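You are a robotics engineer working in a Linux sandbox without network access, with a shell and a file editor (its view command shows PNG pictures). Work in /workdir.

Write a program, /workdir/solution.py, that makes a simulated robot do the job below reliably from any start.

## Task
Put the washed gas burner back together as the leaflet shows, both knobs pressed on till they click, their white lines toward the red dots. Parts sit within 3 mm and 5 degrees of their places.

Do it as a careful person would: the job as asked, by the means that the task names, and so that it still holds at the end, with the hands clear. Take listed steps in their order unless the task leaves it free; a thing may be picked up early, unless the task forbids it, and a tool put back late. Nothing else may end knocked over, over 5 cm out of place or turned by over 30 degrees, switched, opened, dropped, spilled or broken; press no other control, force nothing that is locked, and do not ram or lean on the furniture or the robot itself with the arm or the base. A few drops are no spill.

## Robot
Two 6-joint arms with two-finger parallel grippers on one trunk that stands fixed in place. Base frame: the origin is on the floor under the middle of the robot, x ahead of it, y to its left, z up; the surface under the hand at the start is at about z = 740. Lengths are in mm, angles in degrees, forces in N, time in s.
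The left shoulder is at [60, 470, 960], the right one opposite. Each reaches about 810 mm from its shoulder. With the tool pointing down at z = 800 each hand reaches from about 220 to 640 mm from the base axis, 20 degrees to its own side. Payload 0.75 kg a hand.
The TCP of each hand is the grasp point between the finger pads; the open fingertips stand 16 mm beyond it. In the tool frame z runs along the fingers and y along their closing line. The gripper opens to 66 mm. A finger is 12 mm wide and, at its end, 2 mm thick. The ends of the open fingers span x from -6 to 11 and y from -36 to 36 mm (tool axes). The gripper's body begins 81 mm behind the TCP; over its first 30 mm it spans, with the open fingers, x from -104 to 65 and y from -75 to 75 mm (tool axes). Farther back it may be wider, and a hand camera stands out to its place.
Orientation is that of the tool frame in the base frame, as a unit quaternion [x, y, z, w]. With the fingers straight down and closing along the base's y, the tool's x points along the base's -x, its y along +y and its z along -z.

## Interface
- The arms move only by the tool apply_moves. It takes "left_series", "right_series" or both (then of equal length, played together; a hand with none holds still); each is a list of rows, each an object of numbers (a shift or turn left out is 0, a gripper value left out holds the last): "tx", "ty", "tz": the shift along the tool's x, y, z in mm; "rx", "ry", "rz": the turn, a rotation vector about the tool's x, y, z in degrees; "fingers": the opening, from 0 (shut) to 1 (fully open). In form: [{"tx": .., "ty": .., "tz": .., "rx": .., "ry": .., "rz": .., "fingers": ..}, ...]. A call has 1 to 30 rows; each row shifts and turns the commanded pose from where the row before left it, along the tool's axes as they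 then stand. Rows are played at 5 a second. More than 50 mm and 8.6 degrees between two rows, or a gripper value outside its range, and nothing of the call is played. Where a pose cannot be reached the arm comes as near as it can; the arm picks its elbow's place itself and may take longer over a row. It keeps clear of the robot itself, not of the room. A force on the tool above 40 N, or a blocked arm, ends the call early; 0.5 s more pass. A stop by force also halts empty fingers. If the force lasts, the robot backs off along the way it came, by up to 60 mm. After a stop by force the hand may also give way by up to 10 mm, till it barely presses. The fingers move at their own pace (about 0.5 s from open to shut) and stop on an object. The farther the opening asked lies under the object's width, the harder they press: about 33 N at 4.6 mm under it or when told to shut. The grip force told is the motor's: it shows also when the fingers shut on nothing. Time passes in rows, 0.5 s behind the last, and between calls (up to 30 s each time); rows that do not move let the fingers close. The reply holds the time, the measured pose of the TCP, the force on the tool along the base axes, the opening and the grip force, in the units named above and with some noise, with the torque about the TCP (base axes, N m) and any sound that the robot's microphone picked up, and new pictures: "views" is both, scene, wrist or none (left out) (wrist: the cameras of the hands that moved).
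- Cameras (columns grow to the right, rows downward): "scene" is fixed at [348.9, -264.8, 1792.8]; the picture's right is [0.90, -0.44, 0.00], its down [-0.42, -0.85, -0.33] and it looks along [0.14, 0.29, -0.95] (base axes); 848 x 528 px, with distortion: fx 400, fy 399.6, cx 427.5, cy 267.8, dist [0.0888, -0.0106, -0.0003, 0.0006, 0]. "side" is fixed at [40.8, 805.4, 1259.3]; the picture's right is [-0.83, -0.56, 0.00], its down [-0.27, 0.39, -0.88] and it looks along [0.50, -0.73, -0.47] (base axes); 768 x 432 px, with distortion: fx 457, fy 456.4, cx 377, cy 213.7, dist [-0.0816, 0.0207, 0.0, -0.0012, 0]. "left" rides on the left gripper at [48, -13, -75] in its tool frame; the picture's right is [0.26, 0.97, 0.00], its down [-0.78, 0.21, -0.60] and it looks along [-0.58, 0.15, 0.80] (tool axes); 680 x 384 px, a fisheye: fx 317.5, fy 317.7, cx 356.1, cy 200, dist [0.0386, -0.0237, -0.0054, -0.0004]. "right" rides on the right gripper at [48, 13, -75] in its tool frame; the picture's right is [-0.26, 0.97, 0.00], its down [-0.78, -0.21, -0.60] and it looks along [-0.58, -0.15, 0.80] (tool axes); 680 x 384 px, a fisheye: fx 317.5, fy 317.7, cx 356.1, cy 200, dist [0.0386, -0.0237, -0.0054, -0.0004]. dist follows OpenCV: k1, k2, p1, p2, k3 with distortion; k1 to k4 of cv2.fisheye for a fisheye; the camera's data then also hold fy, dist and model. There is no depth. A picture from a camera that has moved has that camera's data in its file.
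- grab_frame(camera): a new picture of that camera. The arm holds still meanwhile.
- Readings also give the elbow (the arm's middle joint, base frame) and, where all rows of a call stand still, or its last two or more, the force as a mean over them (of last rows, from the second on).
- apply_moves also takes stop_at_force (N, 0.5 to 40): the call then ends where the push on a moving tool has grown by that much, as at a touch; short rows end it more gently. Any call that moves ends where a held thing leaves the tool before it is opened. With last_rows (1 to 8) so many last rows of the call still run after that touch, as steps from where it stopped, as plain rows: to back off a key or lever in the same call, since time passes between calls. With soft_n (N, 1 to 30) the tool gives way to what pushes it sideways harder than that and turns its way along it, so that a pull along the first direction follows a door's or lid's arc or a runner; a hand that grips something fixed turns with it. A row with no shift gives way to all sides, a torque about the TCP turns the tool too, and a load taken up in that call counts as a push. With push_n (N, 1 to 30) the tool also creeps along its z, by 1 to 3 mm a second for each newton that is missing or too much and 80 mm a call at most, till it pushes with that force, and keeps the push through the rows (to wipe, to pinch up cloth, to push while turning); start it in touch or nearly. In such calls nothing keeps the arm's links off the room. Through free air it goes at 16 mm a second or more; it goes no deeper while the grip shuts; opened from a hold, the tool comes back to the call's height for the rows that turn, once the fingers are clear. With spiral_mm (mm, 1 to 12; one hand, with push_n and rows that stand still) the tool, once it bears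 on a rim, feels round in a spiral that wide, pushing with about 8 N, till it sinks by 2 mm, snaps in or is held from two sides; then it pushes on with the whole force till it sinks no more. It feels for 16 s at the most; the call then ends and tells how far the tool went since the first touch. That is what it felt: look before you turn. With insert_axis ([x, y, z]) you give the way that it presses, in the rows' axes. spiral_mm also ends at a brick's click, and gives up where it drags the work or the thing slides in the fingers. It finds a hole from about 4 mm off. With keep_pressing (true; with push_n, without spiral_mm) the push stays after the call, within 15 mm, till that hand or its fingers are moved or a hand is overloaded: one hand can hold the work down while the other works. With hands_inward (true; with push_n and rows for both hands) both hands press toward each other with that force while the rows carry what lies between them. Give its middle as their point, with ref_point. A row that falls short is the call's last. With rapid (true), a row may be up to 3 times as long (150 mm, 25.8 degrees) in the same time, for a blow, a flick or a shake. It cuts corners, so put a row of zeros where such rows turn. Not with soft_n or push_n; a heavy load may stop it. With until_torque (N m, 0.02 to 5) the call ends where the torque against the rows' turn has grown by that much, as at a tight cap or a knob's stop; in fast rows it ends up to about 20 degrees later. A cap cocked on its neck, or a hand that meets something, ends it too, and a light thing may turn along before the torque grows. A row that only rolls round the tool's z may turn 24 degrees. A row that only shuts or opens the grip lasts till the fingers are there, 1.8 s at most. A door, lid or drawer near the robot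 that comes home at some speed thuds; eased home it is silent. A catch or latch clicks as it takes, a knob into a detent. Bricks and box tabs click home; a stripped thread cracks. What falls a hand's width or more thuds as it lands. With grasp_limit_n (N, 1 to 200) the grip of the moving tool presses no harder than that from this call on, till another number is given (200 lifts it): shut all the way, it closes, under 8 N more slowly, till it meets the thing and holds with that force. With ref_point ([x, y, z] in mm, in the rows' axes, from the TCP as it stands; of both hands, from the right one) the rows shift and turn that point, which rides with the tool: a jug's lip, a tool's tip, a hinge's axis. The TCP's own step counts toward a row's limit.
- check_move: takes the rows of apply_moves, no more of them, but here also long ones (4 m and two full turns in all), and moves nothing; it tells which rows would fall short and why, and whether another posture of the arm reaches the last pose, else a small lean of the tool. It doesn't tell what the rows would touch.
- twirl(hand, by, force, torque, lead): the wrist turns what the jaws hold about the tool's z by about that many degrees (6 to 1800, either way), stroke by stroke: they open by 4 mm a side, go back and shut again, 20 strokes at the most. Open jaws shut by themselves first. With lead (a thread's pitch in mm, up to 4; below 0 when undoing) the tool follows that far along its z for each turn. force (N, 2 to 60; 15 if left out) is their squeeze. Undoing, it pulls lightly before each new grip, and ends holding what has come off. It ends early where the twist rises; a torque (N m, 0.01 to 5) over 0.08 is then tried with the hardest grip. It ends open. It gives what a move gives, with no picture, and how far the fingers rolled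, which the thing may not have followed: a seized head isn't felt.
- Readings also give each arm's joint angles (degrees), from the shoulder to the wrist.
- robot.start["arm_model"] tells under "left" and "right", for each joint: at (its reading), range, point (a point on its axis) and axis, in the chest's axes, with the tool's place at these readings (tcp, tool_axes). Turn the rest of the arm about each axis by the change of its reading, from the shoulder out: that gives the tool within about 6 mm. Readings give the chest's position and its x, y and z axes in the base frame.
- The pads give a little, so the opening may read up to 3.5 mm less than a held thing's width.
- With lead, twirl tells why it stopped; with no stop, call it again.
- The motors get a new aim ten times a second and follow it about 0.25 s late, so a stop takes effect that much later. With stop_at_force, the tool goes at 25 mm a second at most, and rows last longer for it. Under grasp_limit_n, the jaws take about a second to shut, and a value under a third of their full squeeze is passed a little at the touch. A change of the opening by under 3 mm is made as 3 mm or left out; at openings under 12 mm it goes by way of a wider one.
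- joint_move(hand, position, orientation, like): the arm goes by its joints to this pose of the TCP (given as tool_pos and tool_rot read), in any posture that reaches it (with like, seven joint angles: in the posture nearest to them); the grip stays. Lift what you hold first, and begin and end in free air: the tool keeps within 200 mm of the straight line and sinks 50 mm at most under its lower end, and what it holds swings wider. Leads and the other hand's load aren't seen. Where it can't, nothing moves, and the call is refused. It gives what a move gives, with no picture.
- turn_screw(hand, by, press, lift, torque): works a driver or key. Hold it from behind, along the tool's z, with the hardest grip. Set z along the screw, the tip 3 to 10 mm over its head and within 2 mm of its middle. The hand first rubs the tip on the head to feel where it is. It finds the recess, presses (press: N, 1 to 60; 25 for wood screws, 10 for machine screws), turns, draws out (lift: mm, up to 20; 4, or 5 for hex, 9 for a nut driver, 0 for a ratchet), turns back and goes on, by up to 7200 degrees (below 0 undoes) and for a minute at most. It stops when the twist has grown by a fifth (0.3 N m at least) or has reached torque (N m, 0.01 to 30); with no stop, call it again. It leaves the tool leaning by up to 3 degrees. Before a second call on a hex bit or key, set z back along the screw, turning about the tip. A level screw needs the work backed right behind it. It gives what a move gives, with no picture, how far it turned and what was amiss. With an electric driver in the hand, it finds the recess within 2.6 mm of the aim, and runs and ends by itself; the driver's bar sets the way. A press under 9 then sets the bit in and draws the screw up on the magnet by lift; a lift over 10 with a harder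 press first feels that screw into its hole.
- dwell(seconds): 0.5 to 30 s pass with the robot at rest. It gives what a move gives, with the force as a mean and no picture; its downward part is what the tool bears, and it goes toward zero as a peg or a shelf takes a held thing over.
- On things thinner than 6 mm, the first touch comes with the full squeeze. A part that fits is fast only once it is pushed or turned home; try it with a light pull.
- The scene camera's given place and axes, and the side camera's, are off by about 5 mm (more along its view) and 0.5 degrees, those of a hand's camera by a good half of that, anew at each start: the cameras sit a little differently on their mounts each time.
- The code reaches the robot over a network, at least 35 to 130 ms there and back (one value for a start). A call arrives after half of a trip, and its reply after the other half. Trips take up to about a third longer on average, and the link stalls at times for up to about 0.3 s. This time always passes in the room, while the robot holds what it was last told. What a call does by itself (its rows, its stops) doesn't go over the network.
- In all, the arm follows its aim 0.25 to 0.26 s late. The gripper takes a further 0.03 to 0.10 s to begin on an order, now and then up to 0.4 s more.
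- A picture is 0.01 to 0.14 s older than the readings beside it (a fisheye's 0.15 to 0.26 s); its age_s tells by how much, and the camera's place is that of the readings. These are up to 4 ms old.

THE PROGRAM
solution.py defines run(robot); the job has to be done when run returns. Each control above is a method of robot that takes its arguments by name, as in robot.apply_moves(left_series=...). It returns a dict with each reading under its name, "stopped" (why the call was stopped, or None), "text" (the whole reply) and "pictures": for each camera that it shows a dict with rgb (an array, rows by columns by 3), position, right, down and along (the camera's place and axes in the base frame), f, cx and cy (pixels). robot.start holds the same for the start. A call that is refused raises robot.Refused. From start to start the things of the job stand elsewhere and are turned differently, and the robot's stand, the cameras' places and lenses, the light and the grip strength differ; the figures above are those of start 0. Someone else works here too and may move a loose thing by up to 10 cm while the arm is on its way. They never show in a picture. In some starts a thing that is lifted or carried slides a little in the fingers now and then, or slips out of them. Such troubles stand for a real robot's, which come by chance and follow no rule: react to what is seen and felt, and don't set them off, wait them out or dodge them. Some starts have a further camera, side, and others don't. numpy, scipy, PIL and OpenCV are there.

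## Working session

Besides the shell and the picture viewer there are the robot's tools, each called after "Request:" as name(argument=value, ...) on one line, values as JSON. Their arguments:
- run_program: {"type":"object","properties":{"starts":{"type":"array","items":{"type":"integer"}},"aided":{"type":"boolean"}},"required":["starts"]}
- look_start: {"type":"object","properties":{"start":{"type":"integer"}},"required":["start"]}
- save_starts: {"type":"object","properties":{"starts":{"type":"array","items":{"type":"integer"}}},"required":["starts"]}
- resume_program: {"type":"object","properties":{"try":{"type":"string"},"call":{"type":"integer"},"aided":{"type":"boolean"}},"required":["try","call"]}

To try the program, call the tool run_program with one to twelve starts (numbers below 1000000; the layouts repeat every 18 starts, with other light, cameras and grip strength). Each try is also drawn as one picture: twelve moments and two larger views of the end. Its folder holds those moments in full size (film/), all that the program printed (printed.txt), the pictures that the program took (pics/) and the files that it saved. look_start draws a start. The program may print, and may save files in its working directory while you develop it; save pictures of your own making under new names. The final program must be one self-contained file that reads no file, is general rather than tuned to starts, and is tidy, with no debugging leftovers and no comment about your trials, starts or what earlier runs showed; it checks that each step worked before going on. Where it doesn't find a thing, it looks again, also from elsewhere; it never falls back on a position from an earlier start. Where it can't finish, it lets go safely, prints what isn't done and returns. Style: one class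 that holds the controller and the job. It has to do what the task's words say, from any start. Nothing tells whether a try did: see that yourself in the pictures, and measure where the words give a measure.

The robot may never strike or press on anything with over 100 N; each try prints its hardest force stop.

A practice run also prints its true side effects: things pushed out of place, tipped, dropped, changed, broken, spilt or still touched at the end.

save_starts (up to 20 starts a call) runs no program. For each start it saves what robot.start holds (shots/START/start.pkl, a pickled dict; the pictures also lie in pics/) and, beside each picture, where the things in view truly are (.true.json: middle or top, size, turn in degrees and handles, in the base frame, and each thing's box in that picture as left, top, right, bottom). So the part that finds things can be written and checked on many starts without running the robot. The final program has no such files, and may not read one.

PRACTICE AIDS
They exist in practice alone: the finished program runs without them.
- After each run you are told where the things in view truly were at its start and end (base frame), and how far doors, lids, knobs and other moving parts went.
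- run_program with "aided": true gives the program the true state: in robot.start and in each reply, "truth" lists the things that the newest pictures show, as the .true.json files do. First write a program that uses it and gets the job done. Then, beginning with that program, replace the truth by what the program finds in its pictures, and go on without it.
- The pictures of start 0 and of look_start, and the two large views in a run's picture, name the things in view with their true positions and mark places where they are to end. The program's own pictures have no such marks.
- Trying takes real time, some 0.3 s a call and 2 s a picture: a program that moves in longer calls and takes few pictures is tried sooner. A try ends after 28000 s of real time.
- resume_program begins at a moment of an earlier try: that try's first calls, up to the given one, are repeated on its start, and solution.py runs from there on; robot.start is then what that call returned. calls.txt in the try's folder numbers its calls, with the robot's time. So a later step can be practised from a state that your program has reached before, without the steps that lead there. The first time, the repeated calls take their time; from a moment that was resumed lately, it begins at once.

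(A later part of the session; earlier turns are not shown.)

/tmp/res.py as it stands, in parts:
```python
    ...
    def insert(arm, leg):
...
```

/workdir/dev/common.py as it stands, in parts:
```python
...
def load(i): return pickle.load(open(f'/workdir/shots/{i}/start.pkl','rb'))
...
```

```bash
cd /workdir && sed -n 1,420p src/d_job.py | grep -v '#D$'
```

```text
# -------------------------------------------------------------------------------------------- job

ROW = ('tx', 'ty', 'tz', 'rx', 'ry', 'rz')
FULL_OPENING = 66.0
DOWN = np.array([0, 0, -1.0])
STRIDE = 3.0           # one step of a slow approach
HOVER = 16             # the gap under a part at the last look before it goes in
REGRASP = 4.0          # what one more grasp costs in a plan
SLANTS = [(0.45, 0.55, 0.7), (0.1, 0.75, 0.65), (0.7, 0.3, 0.65)]   # ways to look at a part
MEETING = shift(380, 0, 1070)   # where a part goes from hand to hand
WORK_AREA = (530, 150), (330, 690)   # its middle and half its size; beyond lie another job's things
STANDOFF = 80          # how far from their grasps the hands start and end that
SLIDES = np.array([*product((-7.5, -5, -2.5, 0), (-3.5, 0, 3.5)),   # down and aside in the pads
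                   *product(np.arange(2.5, 21, 2.5), [0])])
SIDES = {'left': 1, 'right': -1}
PARKED = np.array([33, -15, 115.5, 0, 79.5, 0])   # the left arm's joints, out to its side
TUCKED = np.array([-85, -15, 115.5, 0, 79.5, 0])  # and swung in, out of the scene camera's view

# What is calibrated: for each arm six joint offsets and the twist of its camera, then the base.
ARM_SIGMAS = [1, 1, 1, 3, 3, 3, 2.5, 2.5, 4, 0.35, 0.35, 0.35]
BASE_SIGMAS = [25, 25, 0.7, 5]
VIEW_SIGMAS = [0.3, 0.3, 0.3, 0.08, 0.08, 0.08]   # what is left unexplained in each picture
SKID_SIGMAS = [4, 4, 0, 0, 0, 1.5]                # how far the base may slide under a firm push

BODY_POINTS = cloud(BASE_BODY + GAS_INLET, 10)
BASE_POINTS = np.vstack([cloud(BASE, 5), BODY_POINTS[BODY_POINTS[:, 2] > -45]])
RIM_POINTS, HOLDER_POINTS = cloud(TRAY_RIM, 4), cloud(HOLDER)
LEAFLET_POINTS, STAND_POINTS = cloud(LEAFLET, 20), cloud(ROBOT_STAND, 20)

# The leaflet's order: each kind of part with its seat in the base's axes.
STEPS = [(BOWL, np.eye(4)), *((TUBE, at) for at in NOZZLES), (HEAD, shift(0, 0, 12)),
         (RING, shift(0, 0, 47.3)), (CROWN, shift(0, 0, 47.3)), (CAP, shift(0, 0, 66)),
         *((PRONG, at) for at in SOCKETS), *((KNOB, at) for at in SPINDLES)]

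# Each kind, how many there are, and the tray (left or right) about which they are sought first.
STOCK = [(BOWL, 1, 0), (HEAD, 1, 0), (TUBE, 2, 0), (KNOB, 2, 0),
         (PRONG, 4, 1), (RING, 1, 1), (CROWN, 1, 1), (CAP, 1, 1)]


class Setback(Exception):
    """A step did not work out."""
    weight = 1


class Halt(Setback):
    """An arm was stopped on its way."""


class DeadEnd(Setback):
    """Trying once more is not likely to help."""
    weight = 4


class BurnerJob:
    """Calibrates both arms on the burner's base, then fits the parts one by one."""

    def __init__(self, robot):
        self.robot = robot
        self.arms = [self._new_arm(index, name) for index, name in enumerate(SIDES)]
        self.pass_tables, self.flaws = {}, []
        self._forget()

    def _new_arm(self, index, name):
        start, first = self.robot.start, 12 * index
        arm = Record(index=index, name=name, joint_slots=np.s_[first:first + 6],
                     camera_slots=np.s_[first + 6:first + 12], bias=np.zeros(6), held=None,
                     adrift=False)
        self._read(arm, start)
        arm.command = arm.joints
        arm.mount = between(forward(name, arm.joints), camera_pose(start['pictures'][name]))
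        return arm

    def _forget(self):
        """Starts over with no calibration and nothing found."""
        self.state = np.r_[np.zeros(24), 500, 0, PLATE, 0]
        self.cov = np.diag(np.array(2 * ARM_SIGMAS + BASE_SIGMAS, float) ** 2)
        self.prior, self.views, self.scene_fix = None, [], np.eye(4)
        self.trays, self.leaflet, self.parts = [], None, []

    # ---------------------------------------------------------------------------------- the robot

    @staticmethod
    def _read(arm, reply):
        """Takes over the readings; the joint angles are sharpened by the tool's finer one."""
        arm.angles = list(reply[arm.name + '_joint angles'])
        joints = np.delete(arm.angles, 2) * JOINT_SIGNS[arm.name]
        rates = jacobian(arm.name, joints)
        miss = reply[arm.name + '_tool_pos'] - forward(arm.name, joints)[:3, 3]
        arm.joints = joints + rates.T @ np.linalg.solve(rates @ rates.T + 6 * np.eye(3), miss)
        arm.opening = reply[arm.name + '_opening']
        arm.push = reply[arm.name + '_contact_force'][2]

    def _tool(self, arm, joints=None):
        joints = arm.joints if joints is None else joints
        return forward(arm.name, joints + self.state[arm.joint_slots])

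    def _joints(self, arm, tool):
        return backward(arm.name, tool) - self.state[arm.joint_slots]

    def _mount(self, arm):
        return arm.mount @ twist(self.state[arm.camera_slots])

    def _miss(self, arm, goal, point):
        """How far a point that rides with the tool is from where the tool's goal puts it."""
        return (goal - self._tool(arm))[:3] @ np.r_[point, 1]

    def _play(self, arm, commands, opening=None, rest=1, **options):
        """Sends the arm through these joint commands and minds what it holds."""
        path = [arm.command]
        for command in commands:
            step = untwist(between(*forward(arm.name, np.array([path[-1], command]))))
            pieces = int(max(np.linalg.norm(step[:3]) / 46, np.linalg.norm(step[3:]) / 8)) + 1
            path += list(np.linspace(path[-1], command, pieces + 1)[1:])
        poses = forward(arm.name, np.array(path + [path[-1]] * rest))
        rows = [dict(zip(ROW, step)) for step in untwist(between(poses[:-1], poses[1:])).tolist()]
        if opening is not None:
            rows[len(commands) // 3]['fingers'] = float(np.clip(opening / FULL_OPENING, 0, 1))
        for first in range(0, len(rows), 30):
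            try:
                options[arm.name + '_series'] = rows[first:first + 30]
                reply = self.robot.apply_moves(**options)
            except self.robot.Refused as refusal:
                arm.command, arm.adrift = arm.joints, True
                raise Setback(f'a move of the {arm.name} arm was refused ({refusal})') from None
            self._read(arm, reply)
            halted = reply['stopped'] or 'out of reach' in reply['text']
            arm.command, arm.adrift = arm.joints if halted else path[-1], arm.adrift or halted
            self._mind_load(arm, reply)
            if halted:
                short = untwist(between(forward(arm.name, arm.joints), poses[-1]))
                if reply['stopped'] or (np.abs(short) > (25, 25, 25, 6, 6, 6)).any():
                    raise Halt(f'the {arm.name} arm was halted ({reply["stopped"] or "reach"})')
                break

    def _mind_load(self, arm, reply):
        part = arm.held
        if part:
            part.pose = self._tool(arm) @ part.grip
            part.clicked |= part.kind is KNOB and 'snap' in reply['text']
            if arm.opening < 0.4 * part.hold.width or 'left the tool' in (reply['stopped'] or ''):
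                arm.held, part.dropped, part.known = None, True, False
                part.pose = self._landing(part)
                raise Setback(f'the {part.kind.name} slipped out of the hand')

    def _follow(self, arm, path, opening=None):
        """Moves along a path of joint angles, each command led ahead by the joint's lag.

        What is left of the lag at the end goes into the arm's bias for the next moves.
        """
        path = np.vstack([arm.joints, path])
        steps = untwist(between(*(forward(arm.name, ends) for ends in (path[:-1], path[1:]))))
        length = np.r_[0, np.cumsum(np.maximum(np.linalg.norm(steps[:, :3], axis=1) / 36,
                                               np.linalg.norm(steps[:, 3:], axis=1) / 7) + 1e-9)]
        eased = 1 - np.cos(np.linspace(0, np.pi, int(1.57 * length[-1] + 0.8) + 2))
        path = np.array([np.interp(eased / 2 * length[-1], length, q) for q in path.T]).T
        sags, plays = lags(arm.name, path)
        lead, way, turned_at, commands = arm.command - path[0] - sags[0], np.zeros(6), path[0], []
        for k in range(1, len(path)):
            ahead = path[min(k + 2, len(path) - 1)] - path[k - 1]
            turning = (np.abs(ahead) > 0.025) & (np.sign(ahead) != way)
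            turned_at = np.where(turning, path[k - 1], turned_at)
            way = np.where(turning, np.sign(ahead), way)
            lead = np.where(way, arm.bias + way * plays[k], lead)
            commands += [path[n] + sags[n] + lead for n in range(k - (k == 1), k + 1)]
        self._play(arm, commands, opening)
        if arm.adrift:
            self._command(arm, commands[-1])
        else:
            slid = (arm.joints - turned_at) * way > 0.3
            arm.bias = arm.bias + 0.4 * slid * np.clip(path[-1] - arm.joints, -0.6, 0.6)

    def _command(self, arm, joints):
        """Sets the command outright, which makes it known exactly again."""
        goal = forward(arm.name, joints)
        spin = Rotation.from_matrix(goal[:3, :3]).as_quat()
        try:
            reply = self.robot.joint_move(hand=arm.name, position=goal[:3, 3].tolist(),
                                          orientation=spin.tolist(), like=arm.angles)
        except self.robot.Refused:
            return
        self._read(arm, reply)
        arm.command, arm.adrift = arm.joints if reply['stopped'] else joints, False
        self._mind_load(arm, reply)

    def _straight(self, arm, joints, goal):
        """Joint angles along the straight way from a posture to a tool pose, within their range."""
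        start = self._tool(arm, joints)
        tools = start @ twist(np.linspace(0, 1, 9)[1:, None] * untwist(between(start, goal)))
        path = np.unwrap(np.vstack([joints, self._joints(arm, tools)]), period=360, axis=0)
        return np.clip(path, LOWEST_JOINTS - 4, HIGHEST_JOINTS + 2)

    def _move(self, arm, goal):
        self._follow(arm, self._straight(arm, arm.joints, goal)[1:])

    def _creep(self, arm, goal, point, way, force=lambda ahead: 7, aside=lambda ahead: 0):
        """Moves a point that rides with the tool along a line to its goal, in corrected steps.

        It ends at a click, or where something holds it back with the force that is allowed at
        that distance from the goal; likewise it may keep aside. Returns the way that it took.
        """
        tool, misses, stalled = self._tool(arm), [self._miss(arm, goal, point)], 0.0
        sag, play = lags(arm.name, arm.joints)
        pace = self._joints(arm, shift(STRIDE * way) @ tool) - arm.joints
        sense = np.sign(pace) * (np.abs(pace) > 0.04) * (0, 1, 1, 0, 0, 0)
        loose = sense * (arm.joints + sag + arm.bias - arm.command) + 0.75 * play
        command = arm.command + sense * np.maximum(loose, 0)
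        for _ in range(50):
            ahead = misses[-1] @ way
            if ahead < 0.9 or arm.held and arm.held.clicked:
                break
            stride = np.clip(ahead, 1.5, STRIDE)
            step = stride * way + 0.45 * (misses[-1] - ahead * way + aside(ahead)) * (stalled < 6)
            command = backward(arm.name, shift(step) @ forward(arm.name, command))
            try:
                self._play(arm, [command], rest=0)
            except Halt:
                stalled = np.inf
            misses.append(self._miss(arm, goal, point))
            stalled = max(stalled + stride - 1.5 * (ahead - misses[-1] @ way), 0)
            limit = force(misses[-1] @ way)
            if stalled > 6 + 1.5 * limit or stalled > 2 and arm.push > limit:
                break
        return -np.array(misses)

    def _raised(self, arm, tool, height):
        """The tool pose lifted to a height, and drawn in as far as its reach then asks."""
        lifted = shift(0, 0, max(height - tool[2, 3], 0)) @ tool
        wrist = lifted[:3, 3] - HAND_LENGTH * lifted[:3, 2] - SHOULDERS[arm.name]
        excess = np.hypot(*wrist[:2]) - np.sqrt(max(597 ** 2 - wrist[2] ** 2, 0))
        return shift(*-unit(wrist[:2]) * max(excess, 0), 0) @ lifted

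    def _travel(self, arm, goal, opening=None):
        """Goes up, across and down to a tool pose, high enough to clear everything."""
        start, points = self._tool(arm), self._obstacles(arm.held)
        load = arm.held and (arm.held.grip, arm.held.kind.low, arm.held.kind.high)
        wide = max(arm.opening, opening or 0)
        best = None
        for lift in (0, 25, 50, 80, 120, 170):
            height = max(start[2, 3], goal[2, 3]) + lift
            up = self._straight(arm, arm.joints, self._raised(arm, start, height))
            down = self._straight(arm, self._joints(arm, goal), self._raised(arm, goal, height))
            across = np.linspace(up[-1], down[-1], 24)
            tools = self._tool(arm, across)
            gap = np.minimum(clearance(tools, points, 0, wide, load), self._headroom(tools, wide))
            if best is None or gap.min() > best + 3:
                best, path = gap.min(), np.vstack([up[1:], across, down[-2::-1]])
            if best > 25:
                break
        self._follow(arm, path, opening)

    def _park(self, arm, posture=PARKED):
        """Takes an arm out of the way."""
        goal = self._tool(arm, posture * (SIDES[arm.name], 1, 1, 1, 1, 1))
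        if np.linalg.norm((self._tool(arm) - goal)[:3, 3]) > 40:
            arm.adrift = arm.adrift or not arm.held
            self._travel(arm, goal, None if arm.held else FULL_OPENING)

    def _other(self, arm):
        return self.arms[1 - arm.index]

    def _holder(self, part):
        return next((arm for arm in self.arms if arm.held is part), None)

    # ----------------------------------------------------------------------------------- the room

    @property
    def base(self):
        return shift(self.state[24:27]) @ turn('z', self.state[27])

    @property
    def holders(self):
        return [part.home for part in self.parts if part.kind is PRONG]

    def _floor(self, points):
        """The height of what lies under each point: the plate, a tray or the table."""
        heights = np.full(points.shape[:-1], TABLE)
        for pose, mesh, top in [*((tray, TRAY[0], TRAY_FLOOR) for tray in self.trays),
                                (self.base, BASE_BODY[0], PLATE)]:
            own = apply(np.linalg.inv(pose), points)[..., :2]
            inside = (own > mesh.points.min(0)[:2]) & (own < mesh.points.max(0)[:2])
            heights[inside.all(-1)] = top
        return heights + self.state[26] - PLATE

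    def _grounded(self, kind, pose):
        """The pose moved up or down till the part rests on what lies under it."""
        points = apply(pose, kind.skin.data)
        return shift(0, 0, self._floor(points.mean(0)[None])[0] - points[:, 2].min()) @ pose

    def _landing(self, part):
        """Where a falling part comes down: on its seat if it is over that, or else on the floor."""
        for kind, seat in STEPS:
            off = between(self.base @ seat, part.pose)[:3, 3]
            if kind is part.kind and np.hypot(*off[:2]) < 25:
                return shift(0, 0, -off[2]) @ part.pose
        return self._grounded(part.kind, part.pose)

    def _headroom(self, tools, opening):
        """How far the hand stays above the floor; the fingertips may come 8 mm closer."""
        corners = apply(tools, hand_corners(opening))
        heights = corners[..., 2] - self._floor(corners)
        heights[:, -4:] += 8 * (heights[:, -4:] > 0.8)
        return heights.min(1)

    def _obstacles(self, part=None, pose=None):
        """Points on all that is in the way but the part and, at a pose, what seats it there."""
        others = [other for other in self.parts if other is not part]
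        seats = np.vstack([apply(self.base, BASE_POINTS),
                           *(apply(holder, HOLDER_POINTS) for holder in self.holders),
                           *(apply(other.pose, other.kind.points) for other in others
                             if other.seat is not None)])
        if pose is not None:
            own = apply(np.linalg.inv(pose), seats)
            seats = seats[part.kind.skin.query(own, distance_upper_bound=6)[0] > 5]
        clouds = [STAND_POINTS, seats, *(apply(tray, RIM_POINTS) for tray in self.trays),
                  *(apply(other.pose, other.kind.points) for other in others if other.seat is None)]
        if self.leaflet is not None:
            clouds.append(apply(self.leaflet, LEAFLET_POINTS))
        return np.vstack(clouds)

    def _screens(self, thing=None):
        """The shapes that may hide a thing, or the base if no thing is named."""
        screens = [(part.kind.shape[:1], part.pose) for part in self.parts
                   if part is not thing and part.known]
        if thing is not None:
            screens += [(BASE_BODY + BASE[:5], self.base), (LEAFLET, self.leaflet),
                        *((HOLDER, at) for at in self.holders)]
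        return screens

    # ------------------------------------------------------------------------------------ looking

    def _look(self, arm):
        shot = self.robot.grab_frame(camera=arm.name)['pictures'][arm.name]
        picture = develop(shot, self._tool(arm) @ self._mount(arm))
        mask_fingers(picture, self._mount(arm), arm.opening)
        picture.arm, picture.joints = arm, arm.joints
        return picture

    def _overview(self):
        for arm in sorted(self.arms, key=lambda arm: SIDES[arm.name] * self._tool(arm)[1, 3]):
            self._park(arm, TUCKED)
        shot = self.robot.grab_frame(camera='scene')['pictures']['scene']
        return develop(shot, self.scene_fix @ camera_pose(shot))

    def _scout(self, arm):
        """A picture of the table's middle from high above, by a hand's camera."""
        tools, costs = self._viewpoints(arm, np.array([450, 30, PLATE]), 400, 150, 12)
        self._park(self._other(arm))
        self._travel(arm, tools[np.argmin(costs + tilt(tools @ self._mount(arm) @ OVER) / 20)])
        return self._look(arm)

    def _viewpoints(self, arm, target, distance, margin=22, aim=0):
        """Tool poses from which the hand's camera faces a point, and how awkward each is."""
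        turns = np.array([pointing(yaw, lean) for yaw in range(0, 360, 20)
                          for lean in (-35, -20, -5, 10, 25, 40)])
        sights = (turns @ self._mount(arm) @ turn('x', aim))[:, :3]
        tools = shift(target - distance * sights[..., 2] - sights[..., 3]) @ turns
        costs = strain(self._joints(arm, tools))
        gaps = np.minimum(clearance(tools, self._obstacles(), 0, FULL_OPENING),
                          self._headroom(tools, FULL_OPENING))
        return tools, np.where(gaps > margin, costs, np.inf)

    def _look_at(self, part, pose, sight, wide=False):
        """A picture of a part at a pose, by the hand that best looks along a way in its axes."""
        pose, aim = pose @ shift(part.kind.middle), 12 if wide else 18
        distance = 290 if wide else 160 + 0.6 * (part.kind.high - part.kind.low).max()
        choices = []
        for arm in self.arms:
            tools, costs = self._viewpoints(arm, pose[:3, 3], distance, aim=aim)
            cameras = tools @ self._mount(arm) @ turn('x', aim)
            costs += 4 * np.linalg.norm(np.abs(between(pose, cameras)[:, :3, 2]) - sight, axis=1)
            hidden = [hides(mesh, between(at, pose)[:3, 3], between(at, cameras)[:, :3, 3])
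                      for shape, at in self._screens(part) for mesh in shape]
            costs += 6 * np.any(hidden, 0)
            costs += np.abs(self._joints(arm, tools) - arm.joints)[:, 5] / 150
            costs += np.linalg.norm(pose[:3, 3] - SHOULDERS[arm.name]) / 50
            choices.append((np.inf if arm.held else costs.min(), arm, tools[costs.argmin()]))
        cost, arm, tool = min(choices, key=lambda choice: choice[0])
        if cost == np.inf:
            return None
        self._park(self._other(arm))
        self._travel(arm, tool, FULL_OPENING)
        return self._look(arm)

    def _base_views(self, arm, joints):
        """The base's pose in a camera's axes, and how it changes with the calibrated values."""
        states = self.state + 1e-3 * np.vstack([np.zeros(28), np.eye(28)])
        cameras = (forward(arm.name, joints + states[:, arm.joint_slots]) @ arm.mount
                   @ twist(states[:, arm.camera_slots]))
        views = between(cameras, shift(states[:, 24:27]) @ turn('z', states[:, 27]))
        return views[0], untwist(between(views[0], views[1:])).T / 1e-3

    def _measure_base(self, picture, search=0):
        """Measures the base in a hand's picture and refines the calibration with it.

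        Returns the base's pose as this picture shows it, or None where it does not show it.
        The base is taken to have skidded only where that explains the picture far better.
        """
        view, rates = self._base_views(picture.arm, picture.joints)
        noise = spread(VIEW_SIGMAS, np.linalg.inv(view))
        cov, start, screens = rates @ self.cov @ rates.T + noise, None, self._screens()
        if search:
            stances = shift(0, 0, self.state[26]) @ turn('z', self.state[27] + np.arange(-9, 10, 3))
            places = scan(picture, BASE, stances, self.state[24:26], (search, search), 4, 1)
            if not places:
                return None
            start = match_marks(picture, BASE, self.base, cov, places[0][1], screens)
        result = fit(picture, BASE, self.base, cov, start, screens, (3, 2, 1.5))
        if result.quality < 0.6 and not search:
            skidded = hunt(picture, BASE, self.base, cov + spread(SKID_SIGMAS), screens)
            if skidded.quality > max(result.quality + 0.3, 0.7) and skidded.count >= 25:
                self._loosen_base()
                result = skidded
        if result.quality < 0.5 or result.count < (120 if search else 25):
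            return None
        soften = np.linalg.inv(np.eye(6) + result.info @ noise)
        seen, before = between(picture.pose, result.pose), self.base
```

```bash
cd /workdir && python - <<'E'
import glob,json,numpy as np,os,sys
sys.path.insert(0,'.')
fs=sorted(glob.glob('runs/040_start2023/pics/*.json'),key=lambda f:int(os.path.basename(f).split('_')[0]))
for f in fs:
    n=int(os.path.basename(f).split('_')[0])
    if 440<n<960:
        j=json.load(open(f)); print(os.path.basename(f)[:-5], np.round(j['position']).astype(int).tolist(), end=' | ')
E
echo; grep -c grab runs/040_start2023/calls.txt
```

```text
442_right [412, 20, 958] | 445_right [402, -203, 951] | 447_right [406, -121, 833] | 471_right [436, -124, 836] | 473_right [504, -17, 903] | 484_right [504, -18, 899] | 496_right [506, -14, 895] | 511_right [506, -17, 891] | 528_right [503, -17, 860] | 532_right [480, -43, 886] | 534_right [460, -305, 950] | 536_right [560, -349, 906] | 570_right [565, -322, 877] | 572_right [373, -21, 939] | 586_right [375, -20, 909] | 591_right [358, -45, 971] | 593_right [399, -304, 950] | 595_right [507, -265, 939] | 615_right [507, -260, 939] | 618_right [358, -70, 1169] | 623_left [312, 108, 1153] | 642_left [331, 83, 1115] | 645_left [412, 63, 1154] | 650_right [299, -112, 1130] | 667_right [320, -77, 1108] | 670_right [450, -82, 1060] | 675_left [288, 120, 1124] | 706_left [311, 73, 1069] | 709_left [564, 216, 971] | 724_left [564, 213, 943] | 728_left [556, 204, 1012] | 730_left [497, 307, 1016] | 736_right [461, -205, 950] | 738_right [563, -252, 896] | 768_right [567, -229, 879] | 773_right [375, -38, 1185] | 777_left [341, 84, 1210] | 800_right [298, -93, 1077] | 804_left [485, 113, 1012] | 823_right [315, -97, 1118] | 835_right [421, -106, 1117] | 839_left [296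, 132, 1128] | 856_left [316, 98, 1108] | 858_left [300, 52, 1149] | 863_right [456, -88, 1148] | 884_right [437, -48, 1132] | 887_right [349, 106, 906] | 889_right [351, 101, 892] | 905_right [350, 104, 861] | 909_right [331, 76, 888] | 915_left [419, 462, 935] | 917_left [369, 500, 875] | 929_left [371, 500, 877] | 932_left [320, 55, 941] | 950_left [321, 56, 941] | 953_left [352, 463, 936] | 955_left [293, 487, 876] | 
137
```

```bash
cd /workdir && sed -n 770,1181p src/d_job.py | grep -v '#D$'
```

```text
                crowding = 4 * ramp(gaps, 16, 2.5) ** 2 + 10 * np.maximum(2.5 - gaps, 0)
                costs[:, row, which] += np.where(gaps > 0.5 - graze, crowding, np.inf)
        return costs

    def _station(self, part, pose, lift=HOVER):
        """What it costs each arm with each grasp to bring a part to a pose, and to take it again.

        A round part may arrive at any spin, so a held one gets the spin that suits its hand.
        """
        kind, grasps, arm = part.kind, part.kind.grasps.copy(), self._holder(part)
        if arm:
            row, column = divmod(part.grasp, len(kind.spins))
            grasps[row] = kind.spins @ np.linalg.inv(part.grip @ kind.spins[column])
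        taking = putting = self._handling(part, grasps, pose, lift)
        if kind not in KEYED:
            putting = np.broadcast_to(taking.min(2, keepdims=True), taking.shape)
            if arm:
                pose = pose @ kind.spins[taking[arm.index, row].argmin()] @ kind.spins[column].T
        return Record(pose=pose, taking=taking.reshape(2, -1), putting=putting.reshape(2, -1))

    def _rests(self, part):
        """The stations at which a part can be set down, on the emptiest spot of each tray.

        A knob that the hand can't set down level is let go aslant, and rights itself.
        """
        kind, around = part.kind, cKDTree(self._obstacles(part)[:, :2])
        grid = np.array(list(product(range(-120, 121, 15), range(-90, 91, 15), [0])))
        stances = [] if kind is PRONG else list(turn('z', range(0, 360 if kind is KNOB else 1, 45)))
        if kind in (TUBE, PRONG):
            stances += [stance for fallen in kind.fallen[:2] for stance in fallen[::2]]
        if kind is KNOB and self._holder(part) and 56 < tilt(OVER @ part.grip) < 100:
            axis = unit(np.cross(part.grip[2, :3], DOWN))
            slant = twist(np.r_[0, 0, 0, axis * (tilt(OVER @ part.grip) - 42)])
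            stances += [stance @ slant for stance in stances]
        poses = [part.home] if kind is PRONG else []
        for tray in self.trays:
            gaps = around.query(apply(tray, grid)[:, :2])[0] - (kind.high - kind.low).max() / 2
            best = np.argmax(np.minimum(gaps, 55) - np.linalg.norm(grid, axis=1) / 8)
            if gaps[best] > 5:
                spot = tray @ shift(grid[best])
                poses += [self._grounded(kind, spot @ stance) for stance in stances]
        return [self._station(part, pose) for pose in poses]

    @staticmethod
    def _standoff(arm, tools, back=STANDOFF):
        return shift(0, SIDES[arm.name] * 60, 0) @ tools @ shift(0, 0, -back)

    def _pass_table(self, kind):
        """For each left and right grasp, the cost of holding a part with both, and its pose."""
        if kind.name not in self.pass_tables:
            grasps = kind.grasps.reshape(-1, 4, 4)
            poses = np.tile(MEETING, (1500, 1, 1))
            poses[:, :3, :3] = Rotation.random(len(poses), random_state=0).as_matrix()
            poses = poses @ shift(-kind.middle)
            left, right = (np.array([self._meeting_strain(arm, poses @ grasp) for grasp in grasps])
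                           for arm in self.arms)
            best = np.array([(row + right).argmin(1) for row in left])
            costs = np.take_along_axis(left, best, 1) + np.take_along_axis(right, best.T, 1).T
            gaps = np.zeros(costs.shape)
            for k, grasp in enumerate(grasps):
                gaps[k] = hand_gaps(kind, grasp, kind.holds[k // len(kind.spins)].width,
                                    np.minimum(costs[k], costs[:, k]) < np.inf)
            gaps = np.minimum(gaps, gaps.T)
            costs += np.where(gaps > 6, 4 * ramp(gaps, 25, 6) ** 2, np.inf)
            self.pass_tables[kind.name] = Record(costs=costs, poses=poses, best=best)
        return self.pass_tables[kind.name]

    def _meeting_strain(self, arm, tools):
        """How awkward it is to hold a part for the other hand; each has to keep to its side."""
        costs = np.full(len(tools), np.inf, np.float32)
        fair = (tools[:, 1, 2] * SIDES[arm.name] < -0.35) & (tools[:, 2, 2] < 0.2)
        stages = np.array([tools[fair], self._standoff(arm, tools[fair])])
        costs[fair] = strain(self._joints(arm, stages)).max(0) / 2
        return costs

    def _plan(self, part, seat):
        """The next move on the cheapest way to a seat: to pick, put, pass or set down the part."""
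        kind, arm = part.kind, self._holder(part)
        tolls, risks = (np.repeat(column, len(kind.spins)) + part.spurned
                        for column in zip(*((hold.toll, hold.risk) for hold in kind.holds)))
        if not arm:
            poses = [part.pose, part.pose @ OTHER_END][:1 + (kind is TUBE and tilt(part.pose) > 45)]
            picking = [self._handling(part, kind.grasps, pose, 35, 3).reshape(2, -1) + risks
                       for pose in poses]
        goal = self._station(part, self.base @ seat, kind.entry + HOVER)
        rests, passing = [], np.full((1, 1), np.inf)
        for effort, bearable in enumerate((9, 9 if kind is PRONG else 35, np.inf)):
            if effort == 1 and kind is not PRONG:
                rests = self._rests(part)
            if effort == 2:
                passing = self._pass_table(kind).costs.copy()
                if arm:
                    own = (passing, passing.T)[arm.index][part.grasp]
                    gaps = hand_gaps(kind, np.linalg.inv(part.grip), part.hold.width, own < np.inf)
                    own[gaps < 4] = np.inf
            onward = goal.putting + tolls
            for _ in range(4 if rests else 3):
                taking = onward + risks
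                passes = np.array([passing + taking[1], passing.T + taking[0]])
                options = np.array(np.broadcast_arrays(
                    goal.putting + tolls, passes.min(2) + REGRASP,
                    *(rest.putting + (rest.taking + taking).min() + REGRASP for rest in rests)))
                onward = options.min(0)
            if arm:
                choices = options[:, arm.index, part.grasp]
                choices[0] = np.inf if self._blind(part) or part.jarred else choices[0]
            cost = (choices if arm else picking + onward).min()
            if cost < bearable:
                break
        else:
            raise DeadEnd(f'no grasp takes the {kind.name} to its place')
        if not arm:
            end, hand, grasp = np.unravel_index((picking + onward).argmin(), np.shape(picking))
            return Record(act=self._pick, arm=self.arms[hand], grasp=grasp, pose=poses[end],
                          cost=cost)
        choice = choices.argmin()
        if choice == 1:
            grasp, table = passes[arm.index, part.grasp].argmin(), self._pass_table(kind)
            pose = table.poses[table.best[(part.grasp, grasp)[::SIDES[arm.name]]]]
            return Record(act=self._pass, arm=self._other(arm), grasp=grasp, pose=pose, cost=cost)
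        act, station = (self._set_down, rests[choice - 2]) if choice else (self._put, goal)
        return Record(act=act, arm=arm, grasp=part.grasp, pose=station.pose, cost=cost)

    def _spurn(self, part, move):
        """Makes the grasp of a move that went wrong, and those like it, dearer in later plans."""
        grasps = part.kind.grasps.reshape(-1, 4, 4)
        apart = untwist(between(grasps[move.grasp], grasps)) / (15, 15, 15, 25, 25, 25)
        part.spurned[move.arm.index] += 4 * np.exp(-np.sum(apart ** 2, 1))

    def _choose(self, kind, seat):
        """The loose part of a kind that is left on the plate, or else the easiest to fit."""
        def cost(part):
            try:
                return self._plan(part, seat).cost
            except Setback:
                return np.inf

        loose = [part for part in self.parts if part.kind is kind and part.seat is None]
        for part in loose:
            if part.dropped:
                self._locate(part)
        loose = [part for part in loose if middle(kind, part.pose)[2] > PLATE] or loose
        return min(loose, key=cost) if len(loose) > 1 else loose[0]

    # ----------------------------------------------------------------------------------- handling

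    def _close_on(self, arm, part, grasp):
        """Brings the open fingers from before a part to one of its grasps and shuts them."""
        kind = part.kind
        hold = kind.holds[grasp // len(kind.spins)]
        goal = part.pose @ kind.grasps.reshape(-1, 4, 4)[grasp]
        self._move(arm, shift(0, 0, 2) @ goal @ shift(0, 0, 10 - hold.approach))
        miss = self._creep(arm, goal, PAD[:3, 3], goal[:3, 2])[-1] @ goal[:3, :3]
        closed = np.hypot(*miss[:2]) < 4.5 and -4.5 < miss[2] < 7
        if closed:
            self._play(arm, [], 0, rest=3)
            closed = max(hold.width - 4.5, 0.4 * hold.width) < arm.opening < hold.width + 2.5
        if not closed:
            self._withdraw(arm, hold, hold.approach)
            raise Setback(f'the fingers did not close on the {kind.name}')
        part.grip = squared(between(self._tool(arm), part.pose), between(part.pose, goal))
        part.grasp, part.hold, part.touched, part.jarred, arm.held = grasp, hold, True, False, part

    def _withdraw(self, arm, hold, distance):
        """Eases off, opens the fingers and draws them straight back."""
        arm.held = None
        with suppress(Halt):
            self._play(arm, [arm.joints + lags(arm.name, arm.joints)[0] + arm.bias])
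        self._play(arm, [], hold.opening, rest=2)
        self._move(arm, self._tool(arm) @ shift(0, 0, -distance))

    def _pick(self, part, move):
        arm, kind = move.arm, part.kind
        row, column = divmod(move.grasp, len(kind.spins))
        hold, part.pose = kind.holds[row], move.pose
        self._park(self._other(arm))
        goal = part.pose @ kind.grasps[row, column] @ shift(0, 0, -hold.approach)
        self._travel(arm, goal, hold.opening)
        if not self._measure(part, self._look(arm)):
            raise Setback(f'the {kind.name} is no longer where it was')
        if (np.linalg.norm(untwist(between(move.pose, part.pose)).reshape(2, 3), axis=1) > 7).any():
            return
        self._close_on(arm, part, move.grasp)
        start = self._tool(arm)
        if tilt(part.pose) < 20 and (kind is PRONG or part.pose[2, 3] > PLATE - 10):
            self._creep(arm, shift(0, 0, 18) @ start, part.grip[:3, 3], -DOWN)
        self._move(arm, shift(0, 0, 35) @ start)
        self._measure_held(arm, self._look(arm))

    def _pass(self, part, move):
        taker, giver, kind = move.arm, self._other(move.arm), part.kind
        self._travel(giver, move.pose @ np.linalg.inv(part.grip))
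        self._measure_held(giver, self._look(giver))
        row, column = divmod(move.grasp, len(kind.spins))
        goal, hold = part.pose @ kind.grasps[row, column], part.hold
        self._travel(taker, self._standoff(taker, goal), kind.holds[row].opening)
        leaver = taker
        try:
            self._move(taker, goal @ shift(0, 0, -max(kind.holds[row].approach, 45)))
            picture = self._look(taker)
            mask_fingers(picture, between(self._tool(giver), picture.pose), giver.opening)
            part.pose = self._tool(giver) @ part.grip
            part.cov = spread([3, 3, 3, 2, 2, 2], shift(kind.middle))
            self._measure(part, picture)
            self._close_on(taker, part, move.grasp)
            giver.held, leaver = None, giver
            self._withdraw(giver, hold, STANDOFF)
        finally:
            self._move(leaver, self._standoff(leaver, self._tool(leaver), 10))
            self._park(leaver)
        self._measure_held(taker, self._look(taker))

    def _set_down(self, part, move):
        arm = move.arm
        self._travel(arm, shift(0, 0, HOVER) @ move.pose @ np.linalg.inv(part.grip))
        self._measure_held(arm, self._look(arm))
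        goal = shift(DOWN) @ move.pose @ np.linalg.inv(part.grip)
        self._creep(arm, goal, part.grip[:3, 3], DOWN, lambda ahead: 5)
        self._withdraw(arm, part.hold, part.hold.approach)
        self._suppose(part, move.pose)
        self._locate(part)

    def _put(self, part, move):
        """Lowers the part into its seat; where it bears on a rim, lifts it and tries close by.

        A knob that was pressed hard in vain is jarred in the fingers and has to be taken afresh.
        """
        arm, kind, planned = move.arm, part.kind, part.grip
        seat, hover, misses = between(self.base, move.pose), kind.entry + HOVER, []

        def force(ahead):
            guided = 4 < ahead < kind.guided - kind.release
            return 5.5 if not guided else 30 if kind is KNOB else 10

        def aside(ahead):
            return -kind.hug * move.pose[:3, 0] * (ahead < kind.guided)

        self._travel(arm, shift(0, 0, hover) @ move.pose @ np.linalg.inv(part.grip))
        while not part.clicked:
            if len(misses) == 10:
                raise Setback(f'the {kind.name} does not go in')
            place = self._sight(arm) @ seat
            swing = np.linalg.norm(untwist(between(planned, part.grip))[3:])
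            if swing > 7 or self._blind(part) or part.jarred:
                return
            doubt = 2 * place[:2, :3] @ part.cov[:3, :3] @ place[:2, :3].T + np.eye(2)
            aim = likeliest(doubt * (1 + 0.3 * len(misses)), misses)
            goal = shift(*aim, 0) @ place @ np.linalg.inv(part.grip)
            self._move(arm, shift(0, 0, hover) @ goal)
            track = self._creep(arm, shift(0, 0, kind.release) @ goal, part.grip[:3, 3], DOWN,
                                force, aside)
            if part.clicked:
                break
            if kind is not KNOB and len(misses) > 1 and (part.pose - place)[2, 3] > kind.guided:
                self._feel_for_hole(arm)
            height = (part.pose - place)[2, 3]
            part.jarred = kind is KNOB and height < kind.guided
            if kind is not KNOB and height < kind.guided:
                self._sight(arm)
                if self._sits(part, seat, kind.guided):
                    break
            misses.append(aim + track[np.argmax(track[:, 2] < track[-1, 2] + 2), :2])
            with suppress(Halt):
                self._move(arm, shift(0, 0, hover - height) @ self._tool(arm))
            if (part.pose - place)[2, 3] < kind.entry:
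                break
        self._withdraw(arm, part.hold, part.hold.approach)
        if not self._confirm(part, seat, self._look(arm)):
            raise Setback(f'the {kind.name} is not seen on its seat')

    def _feel_for_hole(self, arm):
        """Lets a part that bears on a rim feel about in a spiral till it sinks."""
        with suppress(Halt):
            self._play(arm, [], rest=3, push_n=10, spiral_mm=4,
                       insert_axis=(DOWN @ self._tool(arm)[:3, :3]).tolist())
        arm.command, arm.adrift = arm.joints, True

    @staticmethod
    def _blind(part):
        """Whether the part is a knob whose white line did not show at the last look."""
        return part.kind is KNOB and not part.line_seen

    def _sight(self, arm):
        """Measures the base and the held part in one picture. Returns the base's pose in it."""
        picture = self._look(arm)
        base = self._measure_base(picture)
        self._measure_held(arm, picture)
        return self.base if base is None else base

    # ------------------------------------------------------------------------------ the whole job

    def _orient(self, scout):
        """Finds everything from afar and calibrates both arms. A hand may scout for the base."""
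        self._forget()
        picture = self._overview()
        self._find_base(self._scout(scout) if scout else picture)
        self._find_fixtures(picture)
        self._survey(picture)
        seen = self.base
        for arm in self.arms[::-1]:
            self._calibrate(arm)
        fix = self.scene_fix = np.eye(4) if scout else self.base @ np.linalg.inv(seen)
        self.trays, self.leaflet = [fix @ pose for pose in self.trays], fix @ self.leaflet
        for part in self.parts:
            part.pose, part.home = fix @ part.pose, fix @ part.home

    def _prepare(self):
        """Gets the lie of the table, in another way if need be, and inspects all from close by."""
        for scout in (None, *self.arms):
            with suppress(Setback):
                self._orient(scout)
                break
        else:
            raise Setback("the burner's base is not found")
        for part in self.parts:
            with suppress(Setback):
                if not part.inspected:
                    self._locate(part)

    def _fit_part(self, kind, seat):
        """Brings a part of a kind to a seat, and starts afresh after each setback."""
        patience = 12
        while True:
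            part, move = next((arm.held for arm in self.arms if arm.held), None), None
            try:
                if part is None:
                    part = self._choose(kind, seat)
                    self._locate(part)
                    if part.touched and self._sits(part, seat, kind.guided):
                        self._confirm(part, seat)
                for moves_left in range(12, -1, -1):
                    if part.clicked and part.seat is None:
                        self._give_up_on(part, seat)
                    if part.seat is not None:
                        return
                    if not moves_left:
                        raise Setback(f'the {kind.name} keeps shifting in the hand')
                    last, move = move, self._plan(part, seat)
                    if last and move.cost > last.cost + 1:
                        self._spurn(part, last)
                    move.act(part, move)
            except Setback as setback:
                if isinstance(setback, Halt):
                    self._release_if_caught(seat)
                patience -= setback.weight
                if patience <= 0:
                    raise
                if move is not None:
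                    self._spurn(part, move)

    def _release_if_caught(self, seat):
        """Lets go of a part that has not come clear of its seat or of where it stood."""
        for arm in self.arms:
            part = arm.held
            if part:
                height = (part.pose - self._grounded(part.kind, part.pose))[2, 3]
                off = between(self.base @ seat, part.pose)[:3, 3]
                if height < 18 or np.hypot(*off[:2]) < 15 and off[2] < part.kind.entry:
                    with suppress(Setback):
                        self._withdraw(arm, part.hold, part.hold.approach)

    def _give_up_on(self, part, seat):
        """Leaves a knob as it is: once it has clicked, it can't be pulled off to try again."""
        arm = self._holder(part)
        if arm:
            self._withdraw(arm, part.hold, part.hold.approach)
        part.seat = seat
        self.flaws.append('a knob has clicked on, but it is not seen to point at its red dot')

    def _assemble(self):
        """Fits the parts in their order, then makes sure that the loose ones on top still sit."""
        for kind, seat in STEPS:
            self._fit_part(kind, seat)
        for part in self.parts:
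            if part.kind in (CAP, PRONG):
                seat, part.seat = part.seat, None
                if not self._confirm(part, seat):
                    self._fit_part(part.kind, seat)

    def _clear_away(self):
        """Sets down whatever is still held, and takes the hands away."""
        for arm in 2 * self.arms:
            part = arm.held
            with suppress(Setback):
                if part:
                    rests = [*self._rests(part), self._station(part, part.home)]
                    rest = min(rests, key=lambda at: at.putting[arm.index, part.grasp])
                    self._set_down(part, Record(arm=arm, pose=rest.pose))
        for arm in 2 * self.arms:
            with suppress(Setback):
                self._park(arm)

    def run(self):
        try:
            self._prepare()
            self._assemble()
        except Setback as setback:
            left = [part.kind.name for part in self.parts if part.seat is None]
            self.flaws.append(f'{setback}; not fitted: {", ".join(left) or "any part"}')
        self._clear_away()
        print(f'Not done: {"; ".join(self.flaws)}.' if self.flaws else 'The burner is assembled.')
```

```bash
cd /workdir && Z=0.75 C=3 dev/pf 040_start2023 534 536 570 593 595 615 618 736 738 768 773 777 && python - <<'E'
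import cv2,numpy as np
ims=[cv2.imread(f'/workdir/runs/040_start2023/film/{n}.png') for n in ('07_641s','08_845s','09_1040s','10_1224s')]
print(ims[0].shape)
cv2.imwrite('/workdir/v/g.png',np.vstack([np.hstack(ims[:2]),np.hstack(ims[2:])]))
E
```

```text
(400, 640, 3)
```

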